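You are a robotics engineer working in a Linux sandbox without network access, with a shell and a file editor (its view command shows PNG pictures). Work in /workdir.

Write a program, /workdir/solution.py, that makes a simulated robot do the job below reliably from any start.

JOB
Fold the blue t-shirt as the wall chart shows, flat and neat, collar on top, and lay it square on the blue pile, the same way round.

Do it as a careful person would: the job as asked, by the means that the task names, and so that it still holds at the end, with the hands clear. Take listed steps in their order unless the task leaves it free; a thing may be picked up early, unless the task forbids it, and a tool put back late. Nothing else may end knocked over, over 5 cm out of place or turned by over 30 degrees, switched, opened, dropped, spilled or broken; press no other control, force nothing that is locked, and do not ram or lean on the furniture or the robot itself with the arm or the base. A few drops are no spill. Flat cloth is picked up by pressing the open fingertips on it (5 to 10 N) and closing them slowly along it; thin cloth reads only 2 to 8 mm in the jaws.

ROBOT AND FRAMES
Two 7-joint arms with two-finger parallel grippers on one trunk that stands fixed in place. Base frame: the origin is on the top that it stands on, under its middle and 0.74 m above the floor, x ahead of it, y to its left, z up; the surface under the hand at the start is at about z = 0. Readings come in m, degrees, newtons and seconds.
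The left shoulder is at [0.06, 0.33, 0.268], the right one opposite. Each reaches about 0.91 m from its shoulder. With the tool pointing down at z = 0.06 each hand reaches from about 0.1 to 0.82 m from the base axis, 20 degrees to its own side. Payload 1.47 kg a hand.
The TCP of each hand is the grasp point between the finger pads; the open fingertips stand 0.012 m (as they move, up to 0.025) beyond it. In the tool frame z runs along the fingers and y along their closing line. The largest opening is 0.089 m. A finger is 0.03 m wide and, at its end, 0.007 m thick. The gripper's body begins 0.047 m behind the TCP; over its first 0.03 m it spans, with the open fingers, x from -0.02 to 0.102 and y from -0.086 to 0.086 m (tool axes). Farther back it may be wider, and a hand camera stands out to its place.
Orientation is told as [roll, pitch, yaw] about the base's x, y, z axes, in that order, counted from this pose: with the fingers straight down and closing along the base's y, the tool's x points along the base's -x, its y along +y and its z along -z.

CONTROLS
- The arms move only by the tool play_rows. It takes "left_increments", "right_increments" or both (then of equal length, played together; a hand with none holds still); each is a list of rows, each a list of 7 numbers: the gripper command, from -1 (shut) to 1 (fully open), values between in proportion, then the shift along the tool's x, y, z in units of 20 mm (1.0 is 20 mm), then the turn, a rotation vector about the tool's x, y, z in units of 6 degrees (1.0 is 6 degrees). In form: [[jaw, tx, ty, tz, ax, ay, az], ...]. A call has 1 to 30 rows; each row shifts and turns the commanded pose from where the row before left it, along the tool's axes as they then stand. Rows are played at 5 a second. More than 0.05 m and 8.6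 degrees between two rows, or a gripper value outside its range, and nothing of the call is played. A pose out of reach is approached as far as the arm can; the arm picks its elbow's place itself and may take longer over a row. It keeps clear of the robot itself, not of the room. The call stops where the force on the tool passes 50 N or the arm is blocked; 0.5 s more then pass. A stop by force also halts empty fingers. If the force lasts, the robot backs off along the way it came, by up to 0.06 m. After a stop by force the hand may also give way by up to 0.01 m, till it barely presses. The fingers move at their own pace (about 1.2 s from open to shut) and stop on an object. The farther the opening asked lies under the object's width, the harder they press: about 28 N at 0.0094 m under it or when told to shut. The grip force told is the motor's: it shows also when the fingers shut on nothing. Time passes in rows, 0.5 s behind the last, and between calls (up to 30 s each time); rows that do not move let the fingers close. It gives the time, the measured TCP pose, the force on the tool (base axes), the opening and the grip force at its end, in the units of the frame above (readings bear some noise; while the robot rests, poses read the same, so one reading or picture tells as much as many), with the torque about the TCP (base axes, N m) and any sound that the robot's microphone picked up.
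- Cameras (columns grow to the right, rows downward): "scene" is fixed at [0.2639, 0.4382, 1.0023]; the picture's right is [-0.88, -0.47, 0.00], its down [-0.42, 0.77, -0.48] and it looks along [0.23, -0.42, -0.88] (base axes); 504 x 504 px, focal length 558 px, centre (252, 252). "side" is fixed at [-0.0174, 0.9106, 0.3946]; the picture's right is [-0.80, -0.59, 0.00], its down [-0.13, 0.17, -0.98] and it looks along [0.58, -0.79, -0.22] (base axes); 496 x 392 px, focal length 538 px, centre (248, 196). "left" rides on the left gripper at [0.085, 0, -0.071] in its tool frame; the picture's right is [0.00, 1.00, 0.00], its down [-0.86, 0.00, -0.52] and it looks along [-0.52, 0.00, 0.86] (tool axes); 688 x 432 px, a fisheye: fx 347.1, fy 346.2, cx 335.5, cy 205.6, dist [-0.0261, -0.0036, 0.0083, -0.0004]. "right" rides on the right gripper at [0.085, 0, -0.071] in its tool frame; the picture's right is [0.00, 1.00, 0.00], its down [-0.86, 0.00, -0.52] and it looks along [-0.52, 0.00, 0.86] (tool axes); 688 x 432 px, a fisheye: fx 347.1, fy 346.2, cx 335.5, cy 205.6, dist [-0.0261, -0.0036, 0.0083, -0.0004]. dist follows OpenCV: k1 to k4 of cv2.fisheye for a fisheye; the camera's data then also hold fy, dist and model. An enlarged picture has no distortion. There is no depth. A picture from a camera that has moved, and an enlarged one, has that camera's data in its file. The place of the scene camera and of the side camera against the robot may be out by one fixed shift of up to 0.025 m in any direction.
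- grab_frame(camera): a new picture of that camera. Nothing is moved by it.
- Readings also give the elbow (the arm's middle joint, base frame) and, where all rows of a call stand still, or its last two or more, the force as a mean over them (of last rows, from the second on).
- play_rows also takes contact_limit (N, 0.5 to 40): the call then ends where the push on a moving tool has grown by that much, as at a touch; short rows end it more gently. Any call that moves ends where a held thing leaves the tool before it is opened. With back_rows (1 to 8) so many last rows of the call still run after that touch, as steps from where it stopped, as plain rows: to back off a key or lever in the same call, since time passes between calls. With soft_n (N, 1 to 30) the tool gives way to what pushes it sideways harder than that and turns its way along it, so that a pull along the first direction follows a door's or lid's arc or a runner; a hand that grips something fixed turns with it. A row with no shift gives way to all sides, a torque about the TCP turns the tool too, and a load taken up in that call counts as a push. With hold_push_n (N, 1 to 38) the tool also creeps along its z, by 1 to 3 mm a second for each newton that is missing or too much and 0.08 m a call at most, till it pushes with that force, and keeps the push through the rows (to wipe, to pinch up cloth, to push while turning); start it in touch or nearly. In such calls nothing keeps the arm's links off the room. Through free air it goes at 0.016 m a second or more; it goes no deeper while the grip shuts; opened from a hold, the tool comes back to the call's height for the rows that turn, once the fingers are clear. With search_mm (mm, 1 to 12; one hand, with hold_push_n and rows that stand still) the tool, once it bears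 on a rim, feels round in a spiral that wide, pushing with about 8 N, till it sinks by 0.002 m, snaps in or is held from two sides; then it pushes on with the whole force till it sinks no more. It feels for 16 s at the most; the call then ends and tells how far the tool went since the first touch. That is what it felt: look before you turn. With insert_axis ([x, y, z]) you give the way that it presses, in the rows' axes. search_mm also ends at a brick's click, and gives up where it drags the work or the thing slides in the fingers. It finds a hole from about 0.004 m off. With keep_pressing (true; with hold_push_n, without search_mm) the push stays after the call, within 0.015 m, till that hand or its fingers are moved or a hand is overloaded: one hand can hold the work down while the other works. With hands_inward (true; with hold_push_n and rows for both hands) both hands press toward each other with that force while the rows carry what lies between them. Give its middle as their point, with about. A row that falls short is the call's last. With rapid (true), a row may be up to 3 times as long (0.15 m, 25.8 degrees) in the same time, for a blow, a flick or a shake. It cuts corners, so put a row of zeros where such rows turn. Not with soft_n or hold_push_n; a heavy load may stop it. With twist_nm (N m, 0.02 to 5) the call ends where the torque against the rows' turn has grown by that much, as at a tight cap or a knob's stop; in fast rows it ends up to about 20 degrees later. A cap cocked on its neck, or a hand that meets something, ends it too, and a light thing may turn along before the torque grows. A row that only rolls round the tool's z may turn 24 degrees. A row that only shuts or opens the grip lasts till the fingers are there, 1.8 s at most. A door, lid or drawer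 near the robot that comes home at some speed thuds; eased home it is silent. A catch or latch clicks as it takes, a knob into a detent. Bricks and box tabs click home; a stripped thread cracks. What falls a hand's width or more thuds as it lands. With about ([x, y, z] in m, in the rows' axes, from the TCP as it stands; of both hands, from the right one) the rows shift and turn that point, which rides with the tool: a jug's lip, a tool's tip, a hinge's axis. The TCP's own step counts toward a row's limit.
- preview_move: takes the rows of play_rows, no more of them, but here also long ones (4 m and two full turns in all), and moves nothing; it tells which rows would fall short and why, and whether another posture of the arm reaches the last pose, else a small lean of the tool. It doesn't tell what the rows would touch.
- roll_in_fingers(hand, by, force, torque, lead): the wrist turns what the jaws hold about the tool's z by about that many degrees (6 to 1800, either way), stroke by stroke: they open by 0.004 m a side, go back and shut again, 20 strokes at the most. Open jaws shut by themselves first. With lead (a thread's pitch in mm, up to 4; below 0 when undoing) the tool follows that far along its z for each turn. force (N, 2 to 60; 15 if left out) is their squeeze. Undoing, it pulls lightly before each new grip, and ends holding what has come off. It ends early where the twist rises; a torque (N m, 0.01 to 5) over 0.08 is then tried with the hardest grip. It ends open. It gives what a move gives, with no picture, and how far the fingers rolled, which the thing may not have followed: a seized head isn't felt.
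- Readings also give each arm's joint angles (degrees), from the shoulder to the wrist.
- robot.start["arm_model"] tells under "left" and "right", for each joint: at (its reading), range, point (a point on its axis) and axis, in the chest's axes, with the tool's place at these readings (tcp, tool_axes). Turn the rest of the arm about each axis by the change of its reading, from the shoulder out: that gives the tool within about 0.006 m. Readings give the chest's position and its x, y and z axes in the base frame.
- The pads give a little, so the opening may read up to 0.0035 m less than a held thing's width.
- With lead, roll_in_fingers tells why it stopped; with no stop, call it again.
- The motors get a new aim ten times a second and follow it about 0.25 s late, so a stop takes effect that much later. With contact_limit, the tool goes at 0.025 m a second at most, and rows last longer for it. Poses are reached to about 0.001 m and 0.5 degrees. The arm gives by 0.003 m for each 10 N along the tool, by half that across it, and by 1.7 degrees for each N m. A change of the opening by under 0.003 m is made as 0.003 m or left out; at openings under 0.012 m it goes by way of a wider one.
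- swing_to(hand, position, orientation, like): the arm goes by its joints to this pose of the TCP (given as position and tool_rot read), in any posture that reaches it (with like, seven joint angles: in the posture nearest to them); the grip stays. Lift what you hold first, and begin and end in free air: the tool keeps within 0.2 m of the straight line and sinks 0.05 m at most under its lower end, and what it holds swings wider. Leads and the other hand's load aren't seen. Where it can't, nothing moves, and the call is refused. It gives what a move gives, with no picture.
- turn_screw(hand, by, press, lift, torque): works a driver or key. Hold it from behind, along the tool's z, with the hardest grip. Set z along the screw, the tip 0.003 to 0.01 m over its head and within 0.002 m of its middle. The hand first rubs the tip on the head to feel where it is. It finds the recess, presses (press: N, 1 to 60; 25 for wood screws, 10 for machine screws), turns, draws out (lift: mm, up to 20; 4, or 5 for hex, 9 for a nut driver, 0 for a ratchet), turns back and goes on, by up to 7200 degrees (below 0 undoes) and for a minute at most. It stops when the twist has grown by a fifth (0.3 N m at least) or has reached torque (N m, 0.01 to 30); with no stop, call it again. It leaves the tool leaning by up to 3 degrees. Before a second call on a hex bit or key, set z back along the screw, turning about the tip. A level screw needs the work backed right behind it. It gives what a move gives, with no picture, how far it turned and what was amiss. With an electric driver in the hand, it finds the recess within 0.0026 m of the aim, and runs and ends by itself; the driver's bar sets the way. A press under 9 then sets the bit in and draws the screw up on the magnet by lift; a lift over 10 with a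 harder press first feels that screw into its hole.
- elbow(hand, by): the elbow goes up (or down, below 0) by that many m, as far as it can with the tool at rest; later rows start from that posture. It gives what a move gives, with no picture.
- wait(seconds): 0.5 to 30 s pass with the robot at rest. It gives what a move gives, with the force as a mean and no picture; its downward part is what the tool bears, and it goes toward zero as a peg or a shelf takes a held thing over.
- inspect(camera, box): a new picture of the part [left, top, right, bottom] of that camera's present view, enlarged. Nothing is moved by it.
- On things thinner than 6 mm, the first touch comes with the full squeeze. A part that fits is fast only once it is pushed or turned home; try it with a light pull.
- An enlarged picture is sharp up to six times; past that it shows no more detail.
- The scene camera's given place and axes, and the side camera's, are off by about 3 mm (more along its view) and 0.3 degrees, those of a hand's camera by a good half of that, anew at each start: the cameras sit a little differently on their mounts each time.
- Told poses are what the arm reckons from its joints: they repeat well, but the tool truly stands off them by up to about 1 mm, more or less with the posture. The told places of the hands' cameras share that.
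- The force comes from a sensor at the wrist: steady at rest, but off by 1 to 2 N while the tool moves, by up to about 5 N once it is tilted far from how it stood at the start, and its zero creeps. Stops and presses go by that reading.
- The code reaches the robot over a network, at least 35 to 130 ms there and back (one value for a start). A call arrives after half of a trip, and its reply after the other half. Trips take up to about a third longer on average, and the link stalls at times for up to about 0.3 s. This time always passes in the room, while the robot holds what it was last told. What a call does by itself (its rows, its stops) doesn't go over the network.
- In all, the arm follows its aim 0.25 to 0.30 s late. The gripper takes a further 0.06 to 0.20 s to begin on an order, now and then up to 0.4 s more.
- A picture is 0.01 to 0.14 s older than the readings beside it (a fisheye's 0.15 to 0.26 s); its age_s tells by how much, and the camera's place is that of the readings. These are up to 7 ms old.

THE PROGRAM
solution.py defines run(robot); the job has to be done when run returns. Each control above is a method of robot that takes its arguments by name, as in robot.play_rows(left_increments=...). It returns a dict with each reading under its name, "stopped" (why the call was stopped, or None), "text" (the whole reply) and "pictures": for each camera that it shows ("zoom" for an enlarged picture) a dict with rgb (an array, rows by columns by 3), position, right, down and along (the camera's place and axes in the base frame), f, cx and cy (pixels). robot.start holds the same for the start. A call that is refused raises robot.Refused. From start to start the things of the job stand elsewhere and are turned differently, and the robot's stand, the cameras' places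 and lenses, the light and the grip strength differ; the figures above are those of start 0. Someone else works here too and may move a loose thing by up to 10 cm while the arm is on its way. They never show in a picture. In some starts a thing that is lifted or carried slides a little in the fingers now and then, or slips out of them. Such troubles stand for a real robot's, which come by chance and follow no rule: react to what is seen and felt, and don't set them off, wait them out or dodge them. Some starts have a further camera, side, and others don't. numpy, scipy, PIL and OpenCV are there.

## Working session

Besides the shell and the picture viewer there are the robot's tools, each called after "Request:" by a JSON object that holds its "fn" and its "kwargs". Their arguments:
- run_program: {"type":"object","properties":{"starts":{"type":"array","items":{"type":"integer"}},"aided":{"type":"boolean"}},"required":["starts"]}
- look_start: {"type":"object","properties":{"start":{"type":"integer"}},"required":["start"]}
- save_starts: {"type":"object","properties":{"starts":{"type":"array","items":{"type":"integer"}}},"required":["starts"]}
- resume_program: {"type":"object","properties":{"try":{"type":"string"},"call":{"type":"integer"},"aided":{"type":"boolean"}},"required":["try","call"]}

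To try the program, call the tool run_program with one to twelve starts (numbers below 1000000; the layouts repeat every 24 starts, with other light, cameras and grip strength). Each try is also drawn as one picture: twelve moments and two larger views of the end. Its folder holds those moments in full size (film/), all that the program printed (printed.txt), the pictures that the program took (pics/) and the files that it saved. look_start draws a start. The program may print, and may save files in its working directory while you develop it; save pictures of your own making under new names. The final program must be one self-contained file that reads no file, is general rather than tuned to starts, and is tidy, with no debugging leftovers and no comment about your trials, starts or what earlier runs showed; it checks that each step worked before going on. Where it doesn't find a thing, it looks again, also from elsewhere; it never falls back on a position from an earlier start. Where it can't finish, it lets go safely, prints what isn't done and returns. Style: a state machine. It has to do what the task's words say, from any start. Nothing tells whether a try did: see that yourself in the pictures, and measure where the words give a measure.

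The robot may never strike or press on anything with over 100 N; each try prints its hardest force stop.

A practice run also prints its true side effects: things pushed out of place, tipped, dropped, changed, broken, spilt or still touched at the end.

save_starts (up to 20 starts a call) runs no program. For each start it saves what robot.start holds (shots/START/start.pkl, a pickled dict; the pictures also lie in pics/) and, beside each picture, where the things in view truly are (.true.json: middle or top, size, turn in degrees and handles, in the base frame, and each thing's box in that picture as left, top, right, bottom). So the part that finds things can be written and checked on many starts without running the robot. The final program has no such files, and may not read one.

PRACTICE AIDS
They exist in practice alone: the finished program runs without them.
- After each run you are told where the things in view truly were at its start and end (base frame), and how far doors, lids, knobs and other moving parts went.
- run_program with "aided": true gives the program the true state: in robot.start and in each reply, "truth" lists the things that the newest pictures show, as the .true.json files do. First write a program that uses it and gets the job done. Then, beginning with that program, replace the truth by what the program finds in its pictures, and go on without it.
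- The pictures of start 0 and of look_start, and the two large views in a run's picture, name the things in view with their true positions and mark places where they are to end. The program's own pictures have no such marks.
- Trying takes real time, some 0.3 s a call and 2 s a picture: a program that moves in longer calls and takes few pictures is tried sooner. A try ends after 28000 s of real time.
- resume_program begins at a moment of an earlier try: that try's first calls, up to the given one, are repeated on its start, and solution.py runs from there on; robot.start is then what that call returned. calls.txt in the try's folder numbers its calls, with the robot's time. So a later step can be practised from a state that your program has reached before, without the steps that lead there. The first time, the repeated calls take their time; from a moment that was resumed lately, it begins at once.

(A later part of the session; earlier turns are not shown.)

```bash
cd /workdir; export OMP_NUM_THREADS=1; (python3 t6.py 6 > /tmp/m6.txt &  python3 t6.py 11 > /tmp/m11.txt; wait); head -50 /tmp/m6.txt; head -50 /tmp/m11.txt
```

```text
Not done: the shirt does not lie neatly folded on the pile after many attempts
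===== 6 47 s 611 sim
BERTHS () 1000 [ 0.74 0.03 160. ] -0.000 | [ 0.68 0.19 180. ] -0.000 | [ 0.58 0.11 170. ] -0.004 |
BERTHS (0,) 948 [ 0.62 0.17 180. ] -0.000 | [ 0.56 0.19 180. ] -0.014 | [ 0.64 -0.01 150. ] -0.055 |
BERTHS (1, 0) 927 [ 0.6 0.23 170. ] -0.018 | [ 0.66 0.11 150. ] -0.024 | [ 0.66 -0.07 120. ] -0.050 |
BERTHS (-1, 0) 799 [ 0.62 0.21 190. ] -0.020 | [ 0.52 -0.09 110. ] -0.049 | [ 0.54 0.17 190. ] -0.107 |
BERTHS (1, -1, 0) 934 [ 0.62 0.17 160. ] -0.045 | [ 0.56 0.15 150. ] -0.051 | [ 0.38 0.05 90. ] -0.100 |
JUDGE unknown [] 0.236
STRING left [0.489 0.336] [ 0.46 0.49 -90. ] 0.041
JUDGE unknown [] 0.473
RELAY spread [0.452 0.054] [0.463 0.492] [ 0.6 0.25 180. ] 0.039
JUDGE 0.6 [ 0.705 0.391 -140.656] down False 0 parts [0.08 0. 1. 1. ] hems [0.319 0.238] [ 0.004 -0.155] sleeves [0.323 0.239] [ 0.323 -0.242]
 grip top -0.024
 option top 1 False 0.027 [ 0.24 0.33 -30. ]
 option top -1 False 0.042 [ 0.58 0.23 170. ]
RELAY top [0.321 0.358] [0.592 0.02 ] [ 0.58 0.23 170. ] 0.066 expect (array([ 0.265, 0.288, -10.668]), np.True_) turns [[129.0, -1.0, 2.0], [80.0, 0.0, 0.0]] [[129.0, 0.0, 0.0], [80.0, 0.0, 0.0]]
JUDGE 0.67 [ 0.271 0.284 -9.185] up True 1201 parts [1. 1. 1. 0.] hems [0.003 0.154] [ 0.003 -0.155] sleeves [0.317 0.242] [ 0.318 -0.241]
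 grip side 0.006
 option side 1 False -0.027 [0.16 0.29 0. ]
 option side -1 False -0.013 [ 0.52 0.35 250. ]
 option side -1 True -1.049 [ 0.367 0.082 95.74 ]
 option side 1 False 0.02 [0.2 0.27 0. ]
 option side 1 True -0.016 [ 0.188 0.285 -4.26 ]
 option side -1 False 0.028 [ 0.62 0.23 160. ]
 grip side 0.007
 option side 1 False 0.025 [ 0.42 0.43 -80. ]
 option side -1 False 0.026 [ 0.62 0.23 160. ]
 option side -1 True 0.026 [ 0.652 0.281 194.068]
 grip hem 0.012
 option hem 1 False 0.028 [0.18 0.27 0. ]
 option hem -1 False 0.022 [ 0.62 0.19 150. ]
 option hem -1 True 0.038 [ 0.601 0.176 160.018]
RELAY hem* [0.312 0.416] [0.268 0.144] [ 0.601 0.176 160.018] 0.026 expect (array([ 0.62, 0.17, 160. ]), np.False_) turns [[81.0, -1.0, -4.0], [70.0, 1.0, 0.0]] [[81.0, 0.0, 0.0], [70.0, 0.0, 0.0]]
JUDGE 0.84 [ 0.625 0.166 161.432] down True 0 parts [1. 0.99 0.99 1. ] hems [0.002 0.153] [ 0.003 -0.153] sleeves [0.328 0.201] [ 0.335 -0.201]
 shortfall 0.009
 side 1 [0.021 0.136] [0.32 0.181] 0.181 [0.089 0.087] [ 0.01 -0.043]
 side -1 [0.022 0.136] [0.317 0.182] 0.172 [0.089 0.087] [-0.316 -0.029]
FOLD side 1 -0.033 [[-19.0, 0.0, 0.0], [-19.0, 0.0, 0.0]] [[-19.0, 0.0, 0.0], [-19.0, 2.0, 1.0]]
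CHECK (-1, 0) [ 0.623 0.164 161.392] moved [0.001 0.003] [0.429 0.244] 0.95 [85 85 85 84 84 84 85 85 85 84]
 side -1 [0.022 0.139] [0.318 0.182] 0.172 [0.092 0.086] [-0.316 -0.018]
DRAW (0, 1) [ 0.623 0.164 161.392] [ 0.612 0.134 168.892] -0.037
CHECK (-1, 0) [ 0.611 0.132 168.82 ] moved [0. 0.002] [0.429 0.245] 0.96 [85 85 85 85 85 85 86 85 84 85]
 side -1 [0.022 0.138] [0.319 0.183] 0.173 [0.091 0.086] [-0.117 -0.003]
DRAW (-1, 0) [ 0.611 0.132 168.82 ] [ 0.64 0.126 168.82 ] -0.036
CHECK (-1, 0) [ 0.64 0.124 168.755] moved [0. 0.002] [0.429 0.245] 0.95 [85 85 85 85 85 85 85 85 85 85]
 side -1 [0.023 0.138] [0.317 0.183] 0.173 [0.091 0.086] [-0.113 -0.007]
DRAW (0, 1) [ 0.64 0.124 168.755] [ 0.634 0.095 168.755] -0.037
CHECK (-1, 0) [ 0.633 0.093 168.744] moved [0. 0.002] [0.429 0.246] 0.95 [86 86 86 86 86 86 85 85 85 85]
 side -1 [0.022 0.137] [0.317 0.182] 0.172 [0.091 0.087] [-0.05 -0.007]
STRING left [0.613 0.011] [ 0.46 0.49 -90. ] 0.041
Not done: the shirt does not lie neatly folded on the pile after many attempts
===== 11 38 s 617 sim
BERTHS () 1000 [ 0.54 0.21 210. ] -0.000 | [ 0.52 0.11 200. ] -0.001 | [ 0.5 -0.01 170. ] -0.051 |
BERTHS (0,) 1000 [ 0.3 -0.09 90. ] -0.061 | [ 0.24 -0.09 90. ] -0.073 | [ 0.5 0.07 170. ] -0.249 |
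BERTHS (1, 0) 1000 [ 0.32 -0.11 90. ] -0.066 | [ 0.44 -0.13 90. ] -0.079 | [ 0.5 0.11 170. ] -0.098 |
BERTHS (-1, 0) 1000 [ 0.24 -0.09 90. ] -0.072 | [ 0.2 -0.05 80. ] -0.079 | [ 0.42 0.29 230. ] -0.120 |
BERTHS (1, -1, 0) 993 [ 0.32 -0.11 90. ] -0.091 | [ 0.26 -0.11 90. ] -0.103 | [ 0.36 -0.11 90. ] -0.142 |
JUDGE unknown [] 0.235
STRING left [0.138 0.051] [ 0.34 0.41 -90. ] 0.038
JUDGE unknown [] 0.473
RELAY spread [ 0.332 -0.026] [0.343 0.412] [ 0.3 0.21 270. ] 0.013
JUDGE 0.6 [ 0.441 0.315 -129.389] down False 0 parts [0.08 0.99 0. 1. ] hems [0.006 0.155] [ 0.32 -0.238] sleeves [0.322 0.242] [ 0.324 -0.239]
 grip top -0.024
 option top 1 False 0.01 [ 0.28 0.19 -90. ]
 option top -1 False 0.014 [ 0.4 0.09 150. ]
 grip side 0.008
RELAY top [0.07 0.202] [ 0.408 -0.069] [ 0.4 0.09 150. ] 0.038 expect (array([ 0.122, 0.248, -29.275]), np.True_) turns [[-39.0, -25.0, 20.0], [-120.0, 24.0, -2.0]] [[51.0, 0.0, 0.0], [-30.0, 0.0, 0.0
JUDGE 0.68 [ 0.127 0.243 -27.733] up True 1179 parts [1. 1. 1. 0.] hems [0.003 0.154] [ 0.004 -0.156] sleeves [0.318 0.242] [ 0.317 -0.242]
 grip side 0.006
 grip side 0.007
 option side 1 False 0.014 [ 0.26 -0.11 80. ]
 option side -1 False 0.001 [ 0.38 0.29 250. ]
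 option side -1 True -1.009 [ 0.417 0.237 225.877]
 grip hem 0.012
 option hem 1 False 0.008 [ 0.26 -0.09 80. ]
 option hem -1 False 0.011 [ 0.28 -0.11 90. ]
 option hem -1 True 0.013 [ 0.461 0.036 159.876]
RELAY hem* [0.208 0.356] [0.08 0.112] [ 0.461 0.036 159.876] 0.001 expect (array([ 0.48, 0.03, 160. ]), np.False_) turns [[62.0, -14.0, -27.0], [70.0, 24.0, 0.0]] [[62.0, -3.0, -6.0], [70.0, 0.0, 0.0]
JUDGE 0.83 [ 0.485 0.026 161.6 ] down True 0 parts [1. 0.99 0.99 1. ] hems [0.003 0.154] [ 0.003 -0.154] sleeves [0.324 0.201] [ 0.333 -0.202]
 shortfall 0.009
 side 1 [0.022 0.137] [0.313 0.18 ] 0.18 [0.089 0.087] [ 0.037 -0.1 ]
 side -1 [0.02 0.136] [0.318 0.182] 0.182 [0.089 0.087] [ 0.015 -0.095]
FOLD side 1 -0.062 [[-18.0, -5.0, 2.0], [-18.0, -2.0, 3.0]] [[162.0, 0.0, 0.0], [162.0, 0.0, 0.0]]
CHECK (-1, 0) [ 0.484 0.025 161.751] moved [0. 0.001] [0.429 0.244] 0.96 [86 86 85 85 85 84 85 85 85 85]
 side -1 [0.021 0.139] [0.314 0.183] 0.183 [0.091 0.086] [ 0.016 -0.094]
FOLD side -1 -0.078 [[-18.0, -13.0, 4.0], [-18.0, -1.0, 2.0]] [[162.0, 24.0, -8.0], [162.0, 12.0, 0.0]]
CHECK (0,) [ 0.484 0.025 161.714] moved [0. 0.] [0.429 0.174] 0.96 [87 87 87 87 87 87 87 87 88 87] [87 87 87 86 87 87 87 86 87 88]
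 way -0.029 None
DRAW (0, -1) [ 0.484 0.025 161.714] [ 0.492 0.056 154.214] -0.09
CHECK (0,) [ 0.492 0.055 154.138] moved [0. 0.] [0.429 0.174] 0.96 [87 87 87 87 87 87 87 87 88 87] [87 87 87 87 87 87 87 87 87 87]
 way -0.034 None
DRAW (0, 1) [ 0.492 0.055 154.138] [ 0.421 -0.073 139.138] -0.088
CHECK (0,) [ 0.422 -0.073 139.156] moved [-0. -0.] [0.43 0.175] 0.96 [88 88 88 87 87 87 87 88 87 86] [87 87 87 87 87 87 86 88 87 88]
 way -0.017 None
DRAW (0, -1) [ 0.422 -0.073 139.156] [ 0.418 -0.03 124.156] -0.083
CHECK (0,) [ 0.419 -0.03 124.289] moved [ 0. -0.001] [0.43 0.175] 0.96 [87 88 87 87 88 87 87 87 87 87] [88 88 88 88 87 87 87 88 89 87]
 way -0.037 None
STRING left [ 0.346 -0.075] [ 0.34 0.37 -80. ] 0.041
JUDGE unknown [] 0.476
RELAY spread [ 0.407 -0.062] [0.344 0.374] [ 0.46 0.23 170. ] 0.014
```

```bash
cd /workdir; cat lib/dev.py; cat t12.py; echo ----; cat t22.py; echo ----; cat t23.py
```

```text
import json,pickle,sys,glob,os
for _f in ('head','see','shirt','pile','kin','moves','arms'): exec(open(f'/workdir/lib/{_f}.py').read())
from lib.mont import mont
def load(f):
    f=f.replace('.png','').replace('.json','')
    c=json.load(open(f+'.json')); c['rgb']=cv2.imread(f+'.png')[...,::-1].copy(); return c
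def start(s): return pickle.load(open(f'/workdir/shots/{s}/start.pkl','rb'))
def truth(s): return json.load(open(f'/workdir/shots/{s}/pics/000_scene.true.json'))['things']
def show(im,box=(0.0,0.85,-0.5,0.7),k=1.0,marks=(),text=None):
    """grid image -> display (up=+x,left=+y), bgr"""
    i0,j0=cell(np.array([box[0],box[2]])); i1,j1=cell(np.array([box[1],box[3]]))
    o=cv2.resize(np.ascontiguousarray(np.clip(im,0,255).astype(np.uint8)[i0:i1,j0:j1][::-1,::-1,::-1]),None,fx=k,fy=k,interpolation=cv2.INTER_CUBIC if k>=1 else cv2.INTER_AREA)
    for pts,col in marks:
        for p in np.atleast_2d(pts):
            cv2.circle(o,(int(((j1-1)-(p[1]-ORIGIN[1])/CELL+.5)*k),int(((i1-1)-(p[0]-ORIGIN[0])/CELL+.5)*k)),(0 if k<1.2 else 1) if np.ndim(pts)>1 else 3,col,-1)
    for n,t in enumerate((text or '').split('\n')): cv2.putText(o,t,(3,14+15*n),0,0.45,(0,0,255),1)
    return o
SURVEYS=[0,1,2,4,6,8,11,16,19,20,21,22]
def survey(s):
    if s not in SURVEYS: return [load(f) for f in looks(f'008_start{s}')[0]]
    return [load(f'/workdir/runs/007_start{s}/pics/{n}') for n in ('005_left','008_left','006_right','009_right')]
import re,ast
def looks(run):
    fs=sorted(glob.glob(f'/workdir/runs/{run}/pics/*_left.json')+glob.glob(f'/workdir/runs/{run}/pics/*_right.json'))
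    hi=[f for f in fs if not os.path.basename(f).startswith('000') and json.load(open(f))['position'][2]>0.4]
    return [(hi[i],hi[i+1]) for i in range(0,len(hi)-1,2)]
def looklines(run):
    out=[]
    for l in open(f'/workdir/runs/{run}/log.txt'):
        if l.startswith('LOOK'):
            m=re.search(r'(\[\[.*\]\]) (\[.*\]) (\S+) (\S+)',l)
            out.append((np.array(ast.literal_eval(m[1])),np.array(ast.literal_eval(m[2])),float(m[3])) if m else None)
    return out
def bright(rgb,g=0.6): return 255*(np.clip(rgb,0,255)/255)**g
from lib.dev import *
def setup(n):
    if n in SURVEYS: sv=survey(n)
    elif n in (10,15): sv=None
    else: sv=survey(n)
    L=View(sv[:2]); pile=find_pile(View(sv[:2],0.038)); bare=L.bare|(View(sv[2:]).bare if len(sv)>2 else (GRID[...,1]<-.25)&(GRID[...,1]>-.45)&(GRID[...,0]<.55))
    hidden=shadow_of(pile,np.array(sv[0]['position']))
    cloth=L.cloth&~hidden&grown(L.bare&(length(GRID-sv[0]['position'][:2])[...,0]<0.33),0.12)
    return L,Room(bare,pieces(ndimage.binary_opening(cloth))[0]|hidden),pile
if __name__=='__main__':
  ims=[]
  for n in map(int,sys.argv[1:]):
    L,room,pile=setup(n); t=time.time(); T=Table(room,pile); B,W=T.berths[ALL_FOLDS]; b=B[0]
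    F=lambda b:np.round([most(w) for w in (side_fold(room,b,1),side_fold(room,b,-1),hem_fold(room,b),turn_over(room,b,pile))],3)
    print(n,round(time.time()-t),round(pile[2]),b,'fit',T.fit(shape_with(ALL_FOLDS),b).round(3),F(b),W[[0,10,40]],np.unique(B[W>W.max()-.012,2]).astype(int),'end',T.berths[()][0][0],T.berths[()][1][0].round(3))
    im=L.rgb.copy(); im[room.from_tall<0]*=.5
    ims.append(show(im,box=(0,.85,-.45,.64),k=.6,text=str(n),marks=[(placed(SHIRT.pts,b),(0,0,255))]))
  mont(ims,'v/a.png',6,ims[0].shape[0])
----
from t12 import *
def why(room,hand,q):
    d=stretch(hand,q[:,:3],q[:,4:]); c=swept(hand,q); e=c[:,:8]
    t=room.from_tall[cell(e)]-RADII[:8]; r=from_robot(e)-SLIM_RADII
    tw=q[:,3]-bearing_of(hand,q[:,:3],q[:,4:])
    k=np.unravel_index(t.argmin(),t.shape); j=np.unravel_index(r.argmin(),r.shape); n=len(q)+3
    return f"{hand[0]} d{d.max():.3f} tilt{length(q[:,4:])[:,0].round().astype(int)} tw{np.abs(tw).max():.0f} wall{t.min():.3f}(st{k[0]%n-2} b{k[1]}) rob{r.min():.3f}(st{j[0]%n-2} b{j[1]}) low{room.from_low[cell(q[0,:2])]:.3f}"
def best(room,ways):
    p,s=max(ways,key=lambda w:w[1])
    print('  ',round(float(s),3),*[why(room,h,q) for h,q in p.items()],'apart',apart(*[swept(h,q) for h,q in p.items()]).round(3))
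if __name__=='__main__':
  n=int(sys.argv[1]); L,room,pile=setup(n); room.put_pile(placed(rectangle(FOLDED + 0.015), pile)); print(pile)
  for a in sys.argv[2:]:
    b=np.array(a.split(','),float); print(b)
    for w in (side_fold(room,b,1),side_fold(room,b,-1),hem_fold(room,b),turn_over(room,b,pile)): best(room,w)
----
from t22 import *
n=int(sys.argv[1]); L,room,pile=setup(n); T=Table(room,pile); T.home=np.array([.36,.05])
P=np.stack(np.meshgrid(np.arange(.16,.56,.02),np.arange(-.2,.4,.02),np.arange(60,301,10.)),-1).reshape(-1,3)
P[:,:2]-=LENGTH/2*toward(P[:,2])
fit=room.free[cell(P[:,None,:2]+turned(cover(shape_with((0,))),P[:,2:]))].min(-1); P=P[fit>0.0]
ok=np.ones(len(P),bool)
for h in HANDS:
    for u in (0,.43): ok&=length(P[:,:2]+u*toward(P[:,2])-SHOULDER[h][:2])[:,0]<.86
P=P[ok]
H=np.concatenate([most(hem_fold(room,p)) for p in np.array_split(P,30)]); K=np.concatenate([most(turn_over(room,p,pile)) for p in np.array_split(P,30)])
print(n,len(P),pile)
for t in np.unique(P[:,2]):
    m=P[:,2]==t; a=np.argmax(np.where(m,H,-9)); b=np.argmax(np.where(m,np.minimum(H,K),-9)); c=np.argmax(np.where(m,K,-9))
    if H[a]>-.01 or K[c]>0: print(int(t),'hem',P[a,:2],H[a].round(3),(H[m]>.003).sum(),'both',P[b,:2],H[b].round(3),K[b].round(3),(np.minimum(H,K)[m]>.003).sum(),'turn',K[c].round(3))
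```

```bash
cd /workdir; export OMP_NUM_THREADS=1; python3 t12.py 0 1 2 4 6 8 11 16 19 20 21 22 2>&1 | tail -14
```

```text
0 20 -34 [  0.58   0.25 180.  ] fit 0.022 [ 0.039 -0.195  0.001  0.012] [-0.026 -0.033 -0.05 ] [150 160 170 180] end [  0.7    0.01 150.  ] -0.0
1 18 69 [  0.44   0.29 220.  ] fit 0.01 [ 0.029 -0.056 -0.046 -0.034] [-0.064 -0.102 -0.134] [220] end [  0.5    0.23 220.  ] -0.005
2 19 33 [  0.46   0.27 220.  ] fit 0.022 [ 0.028 -0.049 -0.034 -0.023] [-0.029 -0.036 -0.06 ] [210 220 230] end [  0.62   0.01 170.  ] -0.009
4 18 3 [  0.6    0.25 180.  ] fit 0.03 [ 0.03  -0.197 -0.023  0.023] [-0.023 -0.029 -0.057] [160 170 180 190] end [  0.64   0.21 190.  ] -0.0
6 20 -6 [  0.62   0.17 160.  ] fit 0.03 [ 0.04  -0.348  0.015 -0.006] [-0.042 -0.045 -0.054] [130 140 150 160] end [  0.74   0.09 170.  ] -0.0
8 18 25 [  0.58   0.09 120.  ] fit 0.03 [ 0.028 -0.308 -0.016 -0.033] [-0.075 -0.09  -0.116] [100 110 120 130 140] end [  0.74   0.21 170.  ] -0.003
11 20 -10 [  0.32  -0.09 100.  ] fit 0.014 [ 0.018  0.005  0.013 -0.055] [-0.083 -0.093 -0.1  ] [ 90 100 110 180 230 240] end [  0.54   0.01 180.  ] -0.001
16 21 18 [  0.46   0.23 210.  ] fit 0.002 [ 0.033 -0.017 -0.02  -0.022] [-0.082 -0.112 -0.14 ] [210] end [  0.62   0.13 180.  ] -0.0
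19 21 6 [  0.64   0.15 160.  ] fit 0.028 [ 0.04  -0.328  0.012 -0.009] [-0.029 -0.033 -0.041] [120 130 140 150 160] end [  0.68   0.21 190.  ] -0.005
20 21 32 [  0.6    0.21 180.  ] fit 0.03 [ 0.04  -0.076  0.023  0.007] [-0.025 -0.029 -0.038] [150 160 170 180 190] end [  0.72   0.15 180.  ] -0.0
21 19 -15 [  0.62   0.21 170.  ] fit 0.03 [ 0.039 -0.321 -0.009 -0.004] [-0.029 -0.035 -0.063] [150 160 170] end [  0.68   0.09 170.  ] -0.0
22 20 2 [  0.52   0.13 180.  ] fit 0.014 [0.019 0.023 0.017 0.019] [-0.011 -0.019 -0.028] [160 170 180 190] end [  0.62   0.31 210.  ] -0.0
```

View /workdir/v/a.png

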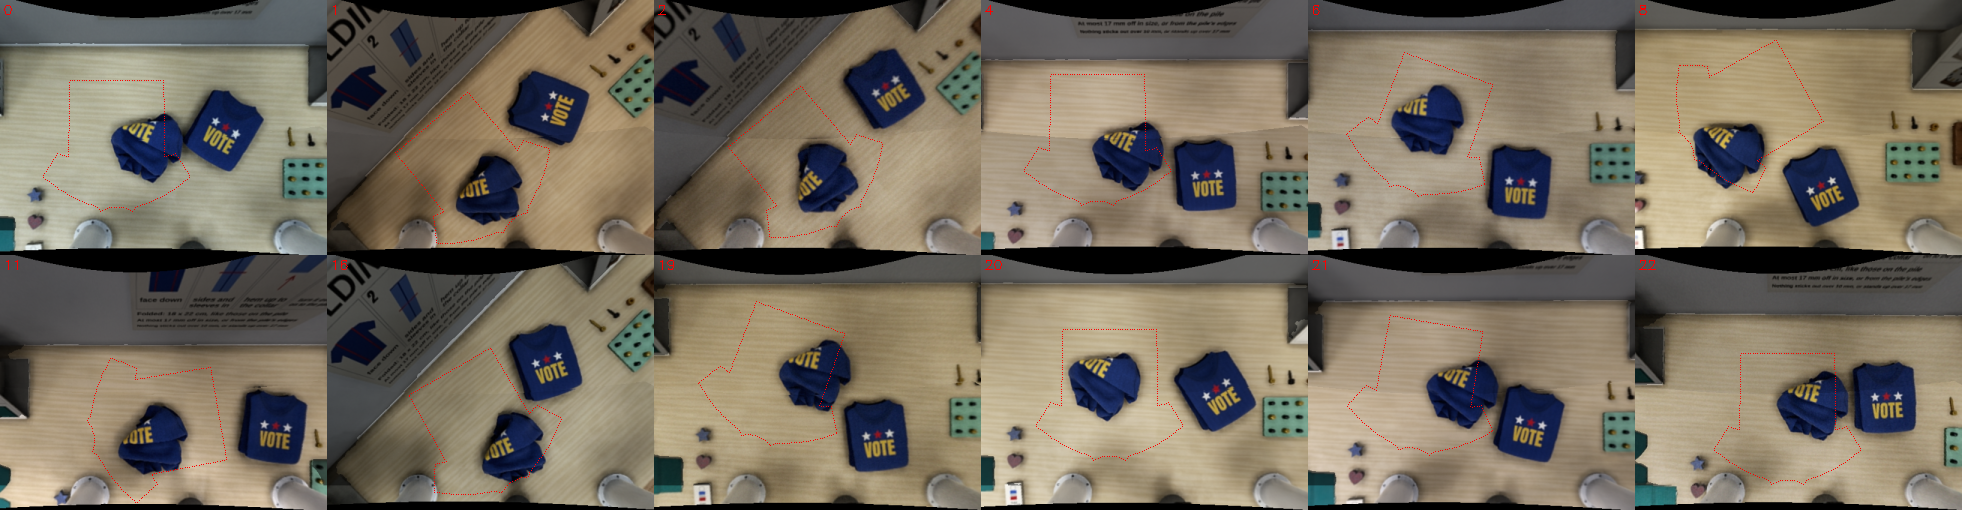

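```bash
cd /workdir; for d in runs/016_* runs/018_*; do grep -v '^#' $d/log.txt | grep -v '^LOOK' | grep -A1 -E '^(DRAW|SHIFT)' | grep -v '^--' | tr -s ' ' | cut -c1-210 | sed "s|^|${d#runs/} |"; done
```

```text
016_start24 DRAW (0, 1) [ 0.603 0.285 -176.09 ] [ 0.585 0.197 -176.09 ] 0.031
016_start24 CHECK (-1,) [ 0.583 0.21 -178.349] moved [ 0.002 -0.014] [0.432 0.259] 0.79 [ 93 96 96 98 98 101 102 101 101 102]
016_start24 DRAW (0, 1) [ 0.583 0.21 -178.349] [ 0.584 0.18 -178.349] 0.033
016_start24 CHECK (-1,) [ 0.58 0.197 -177.633] moved [ 0.003 -0.017] [0.431 0.262] 0.71 [103 100 100 102 101 103 103 103 106 104]
016_start28 DRAW (0, 1) [ 0.542 0.134 160.616] [ 0.522 0.077 160.616] 0.032
016_start28 UNFINISHED the shirt does not lie neatly folded on the pile after many attempts
016_start32 DRAW (0, 1) [ 0.641 0.204 148.367] [ 0.552 -0.113 118.367] 0.011
016_start32 CHECK (-1,) [ 0.557 -0.107 118.176] moved [ 0.003 -0.007] [0.438 0.253] 0.86 [ 89 91 92 93 94 94 94 96 93 101]
016_start35 DRAW (0, 1) [ 0.516 0.076 179.863] [ 0.471 -0.002 179.863] 0.01
016_start35 CHECK () [ 0.474 0.002 179.243] moved [-0.003 -0.004] [0.435 0.193] 0.88 [93 94 94 95 95 96 96 97 99 96] [89 93 96 98 99 98 98 96 97 96]
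016_start39 DRAW (0, 1) [ 0.541 0.1 105.537] [ 0.483 0.084 105.537] 0.032
016_start39 CHECK (-1,) [ 0.522 0.102 110.41 ] moved [ 0.008 -0.042] [0.43 0.262] 0.79 [101 102 103 101 99 95 95 92 92 91]
016_start39 DRAW (0, 1) [ 0.522 0.102 110.41 ] [ 0.497 0.085 110.41 ] 0.032
016_start39 CHECK (-1,) [ 0.51 0.096 114.077] moved [ 0.006 -0.016] [0.431 0.266] 0.76 [108 108 107 104 100 97 94 91 87 86]
016_start39 DRAW (-1, 0) [ 0.51 0.096 114.077] [ 0.521 0.04 106.577] 0.031
016_start39 CHECK (-1,) [ 0.517 0.044 107.943] moved [0.005 0.003] [0.43 0.266] 0.75 [110 109 108 103 99 95 91 89 86 86]
016_start42 DRAW (0, 1) [ 0.601 0.181 176.569] [ 0.597 0.121 176.569] 0.032
016_start42 CHECK (-1,) [ 0.602 0.13 175.011] moved [-0.004 -0.009] [0.431 0.246] 0.77 [85 85 86 86 87 86 85 84 85 85]
016_start43 DRAW (0, 1) [ 0.643 0.211 171.409] [ 0.632 0.15 178.909] 0.031
016_start43 CHECK (-1,) [ 0.632 0.161 178.219] moved [ 0. -0.011] [0.429 0.251] 0.88 [93 94 93 93 92 91 90 88 89 88]
016_start43 DRAW (0, 1) [ 0.647 0.211 171.459] [ 0.599 0.101 171.459] 0.031
016_start43 CHECK (-1,) [ 0.603 0.118 172.083] moved [-0.002 -0.017] [0.429 0.246] 0.77 [94 92 89 84 86 84 83 82 81 82]
018_start49 DRAW (0, 1) [ 0.427 0.254 -136.251] [ 0.441 0.196 -136.251] -0.016
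018_start49 CHECK (-1, 0) [ 0.447 0.195 -137.122] moved [-0.004 0.005] [0.427 0.258] 0.77 [ 98 100 88 94 90 87 84 82 80 80]
018_start50 DRAW (0, 1) [ 0.453 0.213 -147.036] [ 0.499 0.137 -154.536] -0.032
018_start50  short 0.4157 [array([ 79., -53., -29., 127., -24., 102., -9.]), array([ 2., -44., 14., 128., 10., 95., 12.])]
018_start50 DRAW (0, -1) [ 0.453 0.213 -146.932] [ 0.437 0.238 -146.932] -0.034
018_start50  short 0.0062 [array([ 50., -20., 35., 171., 20., 36., 98.]), array([ 66., 52., -4., 74., -0., 46., -149.])]
018_start50 DRAW (0, 1) [ 0.433 0.243 -147.693] [ 0.505 0.115 -162.693] -0.031
018_start50  short 0.3707 [array([ 82., -54., -32., 129., -26., 100., -43.]), array([ 2., -46., 17., 132., 12., 93., 17.])]
018_start51 DRAW (0, 1) [ 0.636 0.133 168.501] [ 0.622 0.073 176.001] -0.006
018_start51 CHECK (-1, 0) [ 0.62 0.096 178.538] moved [ 0.004 -0.022] [0.433 0.262] 0.67 [ 95 98 100 101 104 103 104 105 105 108]
018_start52 DRAW (0, 1) [ 0.582 0.234 -179.661] [ 0.523 0.13 -179.661] -0.005
018_start52 UNFINISHED the shirt does not lie neatly folded on the pile after many attempts
018_start53 DRAW (0, 1) [ 0.566 0.103 170.582] [ 0.559 0.072 178.082] 0.002
018_start53 CHECK (-1, 0) [ 0.56 0.069 177.485] moved [-0.002 0.003] [0.425 0.245] 0.72 [87 89 84 85 82 80 80 79 79 78]
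018_start55 DRAW (0, 1) [ 0.621 0.147 178.78 ] [ 0.621 0.117 178.78 ] 0.003
018_start55 CHECK (-1, 0) [ 0.622 0.102 174.653] moved [-0.002 0.015] [0.431 0.25 ] 0.87 [86 89 91 91 92 91 90 86 84 85]
018_start56 DRAW (0, 1) [ 0.63 0.168 141.476] [ 0.553 0.046 126.476] -0.056
018_start56 CHECK (-1, 0) [ 0.552 0.048 127.635] moved [ 0.002 -0.001] [0.435 0.25 ] 0.82 [96 94 92 91 89 85 83 82 78 81]
018_start56 DRAW (1, 0) [ 0.552 0.048 127.635] [ 0.448 0.09 112.635] -0.048
018_start56 CHECK (-1, 0) [ 0.461 0.103 115.653] moved [ 0.007 -0.016] [0.424 0.253] 0.76 [95 93 93 92 91 88 85 83 81 79]
018_start56 DRAW (-1, 0) [ 0.461 0.103 115.653] [ 0.493 0.024 108.153] -0.037
018_start56 CHECK (-1, 0) [ 0.492 0.022 111.014] moved [-0.003 0.001] [0.428 0.253] 0.79 [97 95 94 92 91 88 85 84 82 80]
018_start56 DRAW (0, -1) [ 0.481 0.014 110.716] [ 0.53 0.124 110.716] -0.017
018_start56  short 0.0064 [array([-23., 14., 4., 136., -2., 30., 94.]), array([ 55., 61., -21., 62., 24., 51., -80.])]
```

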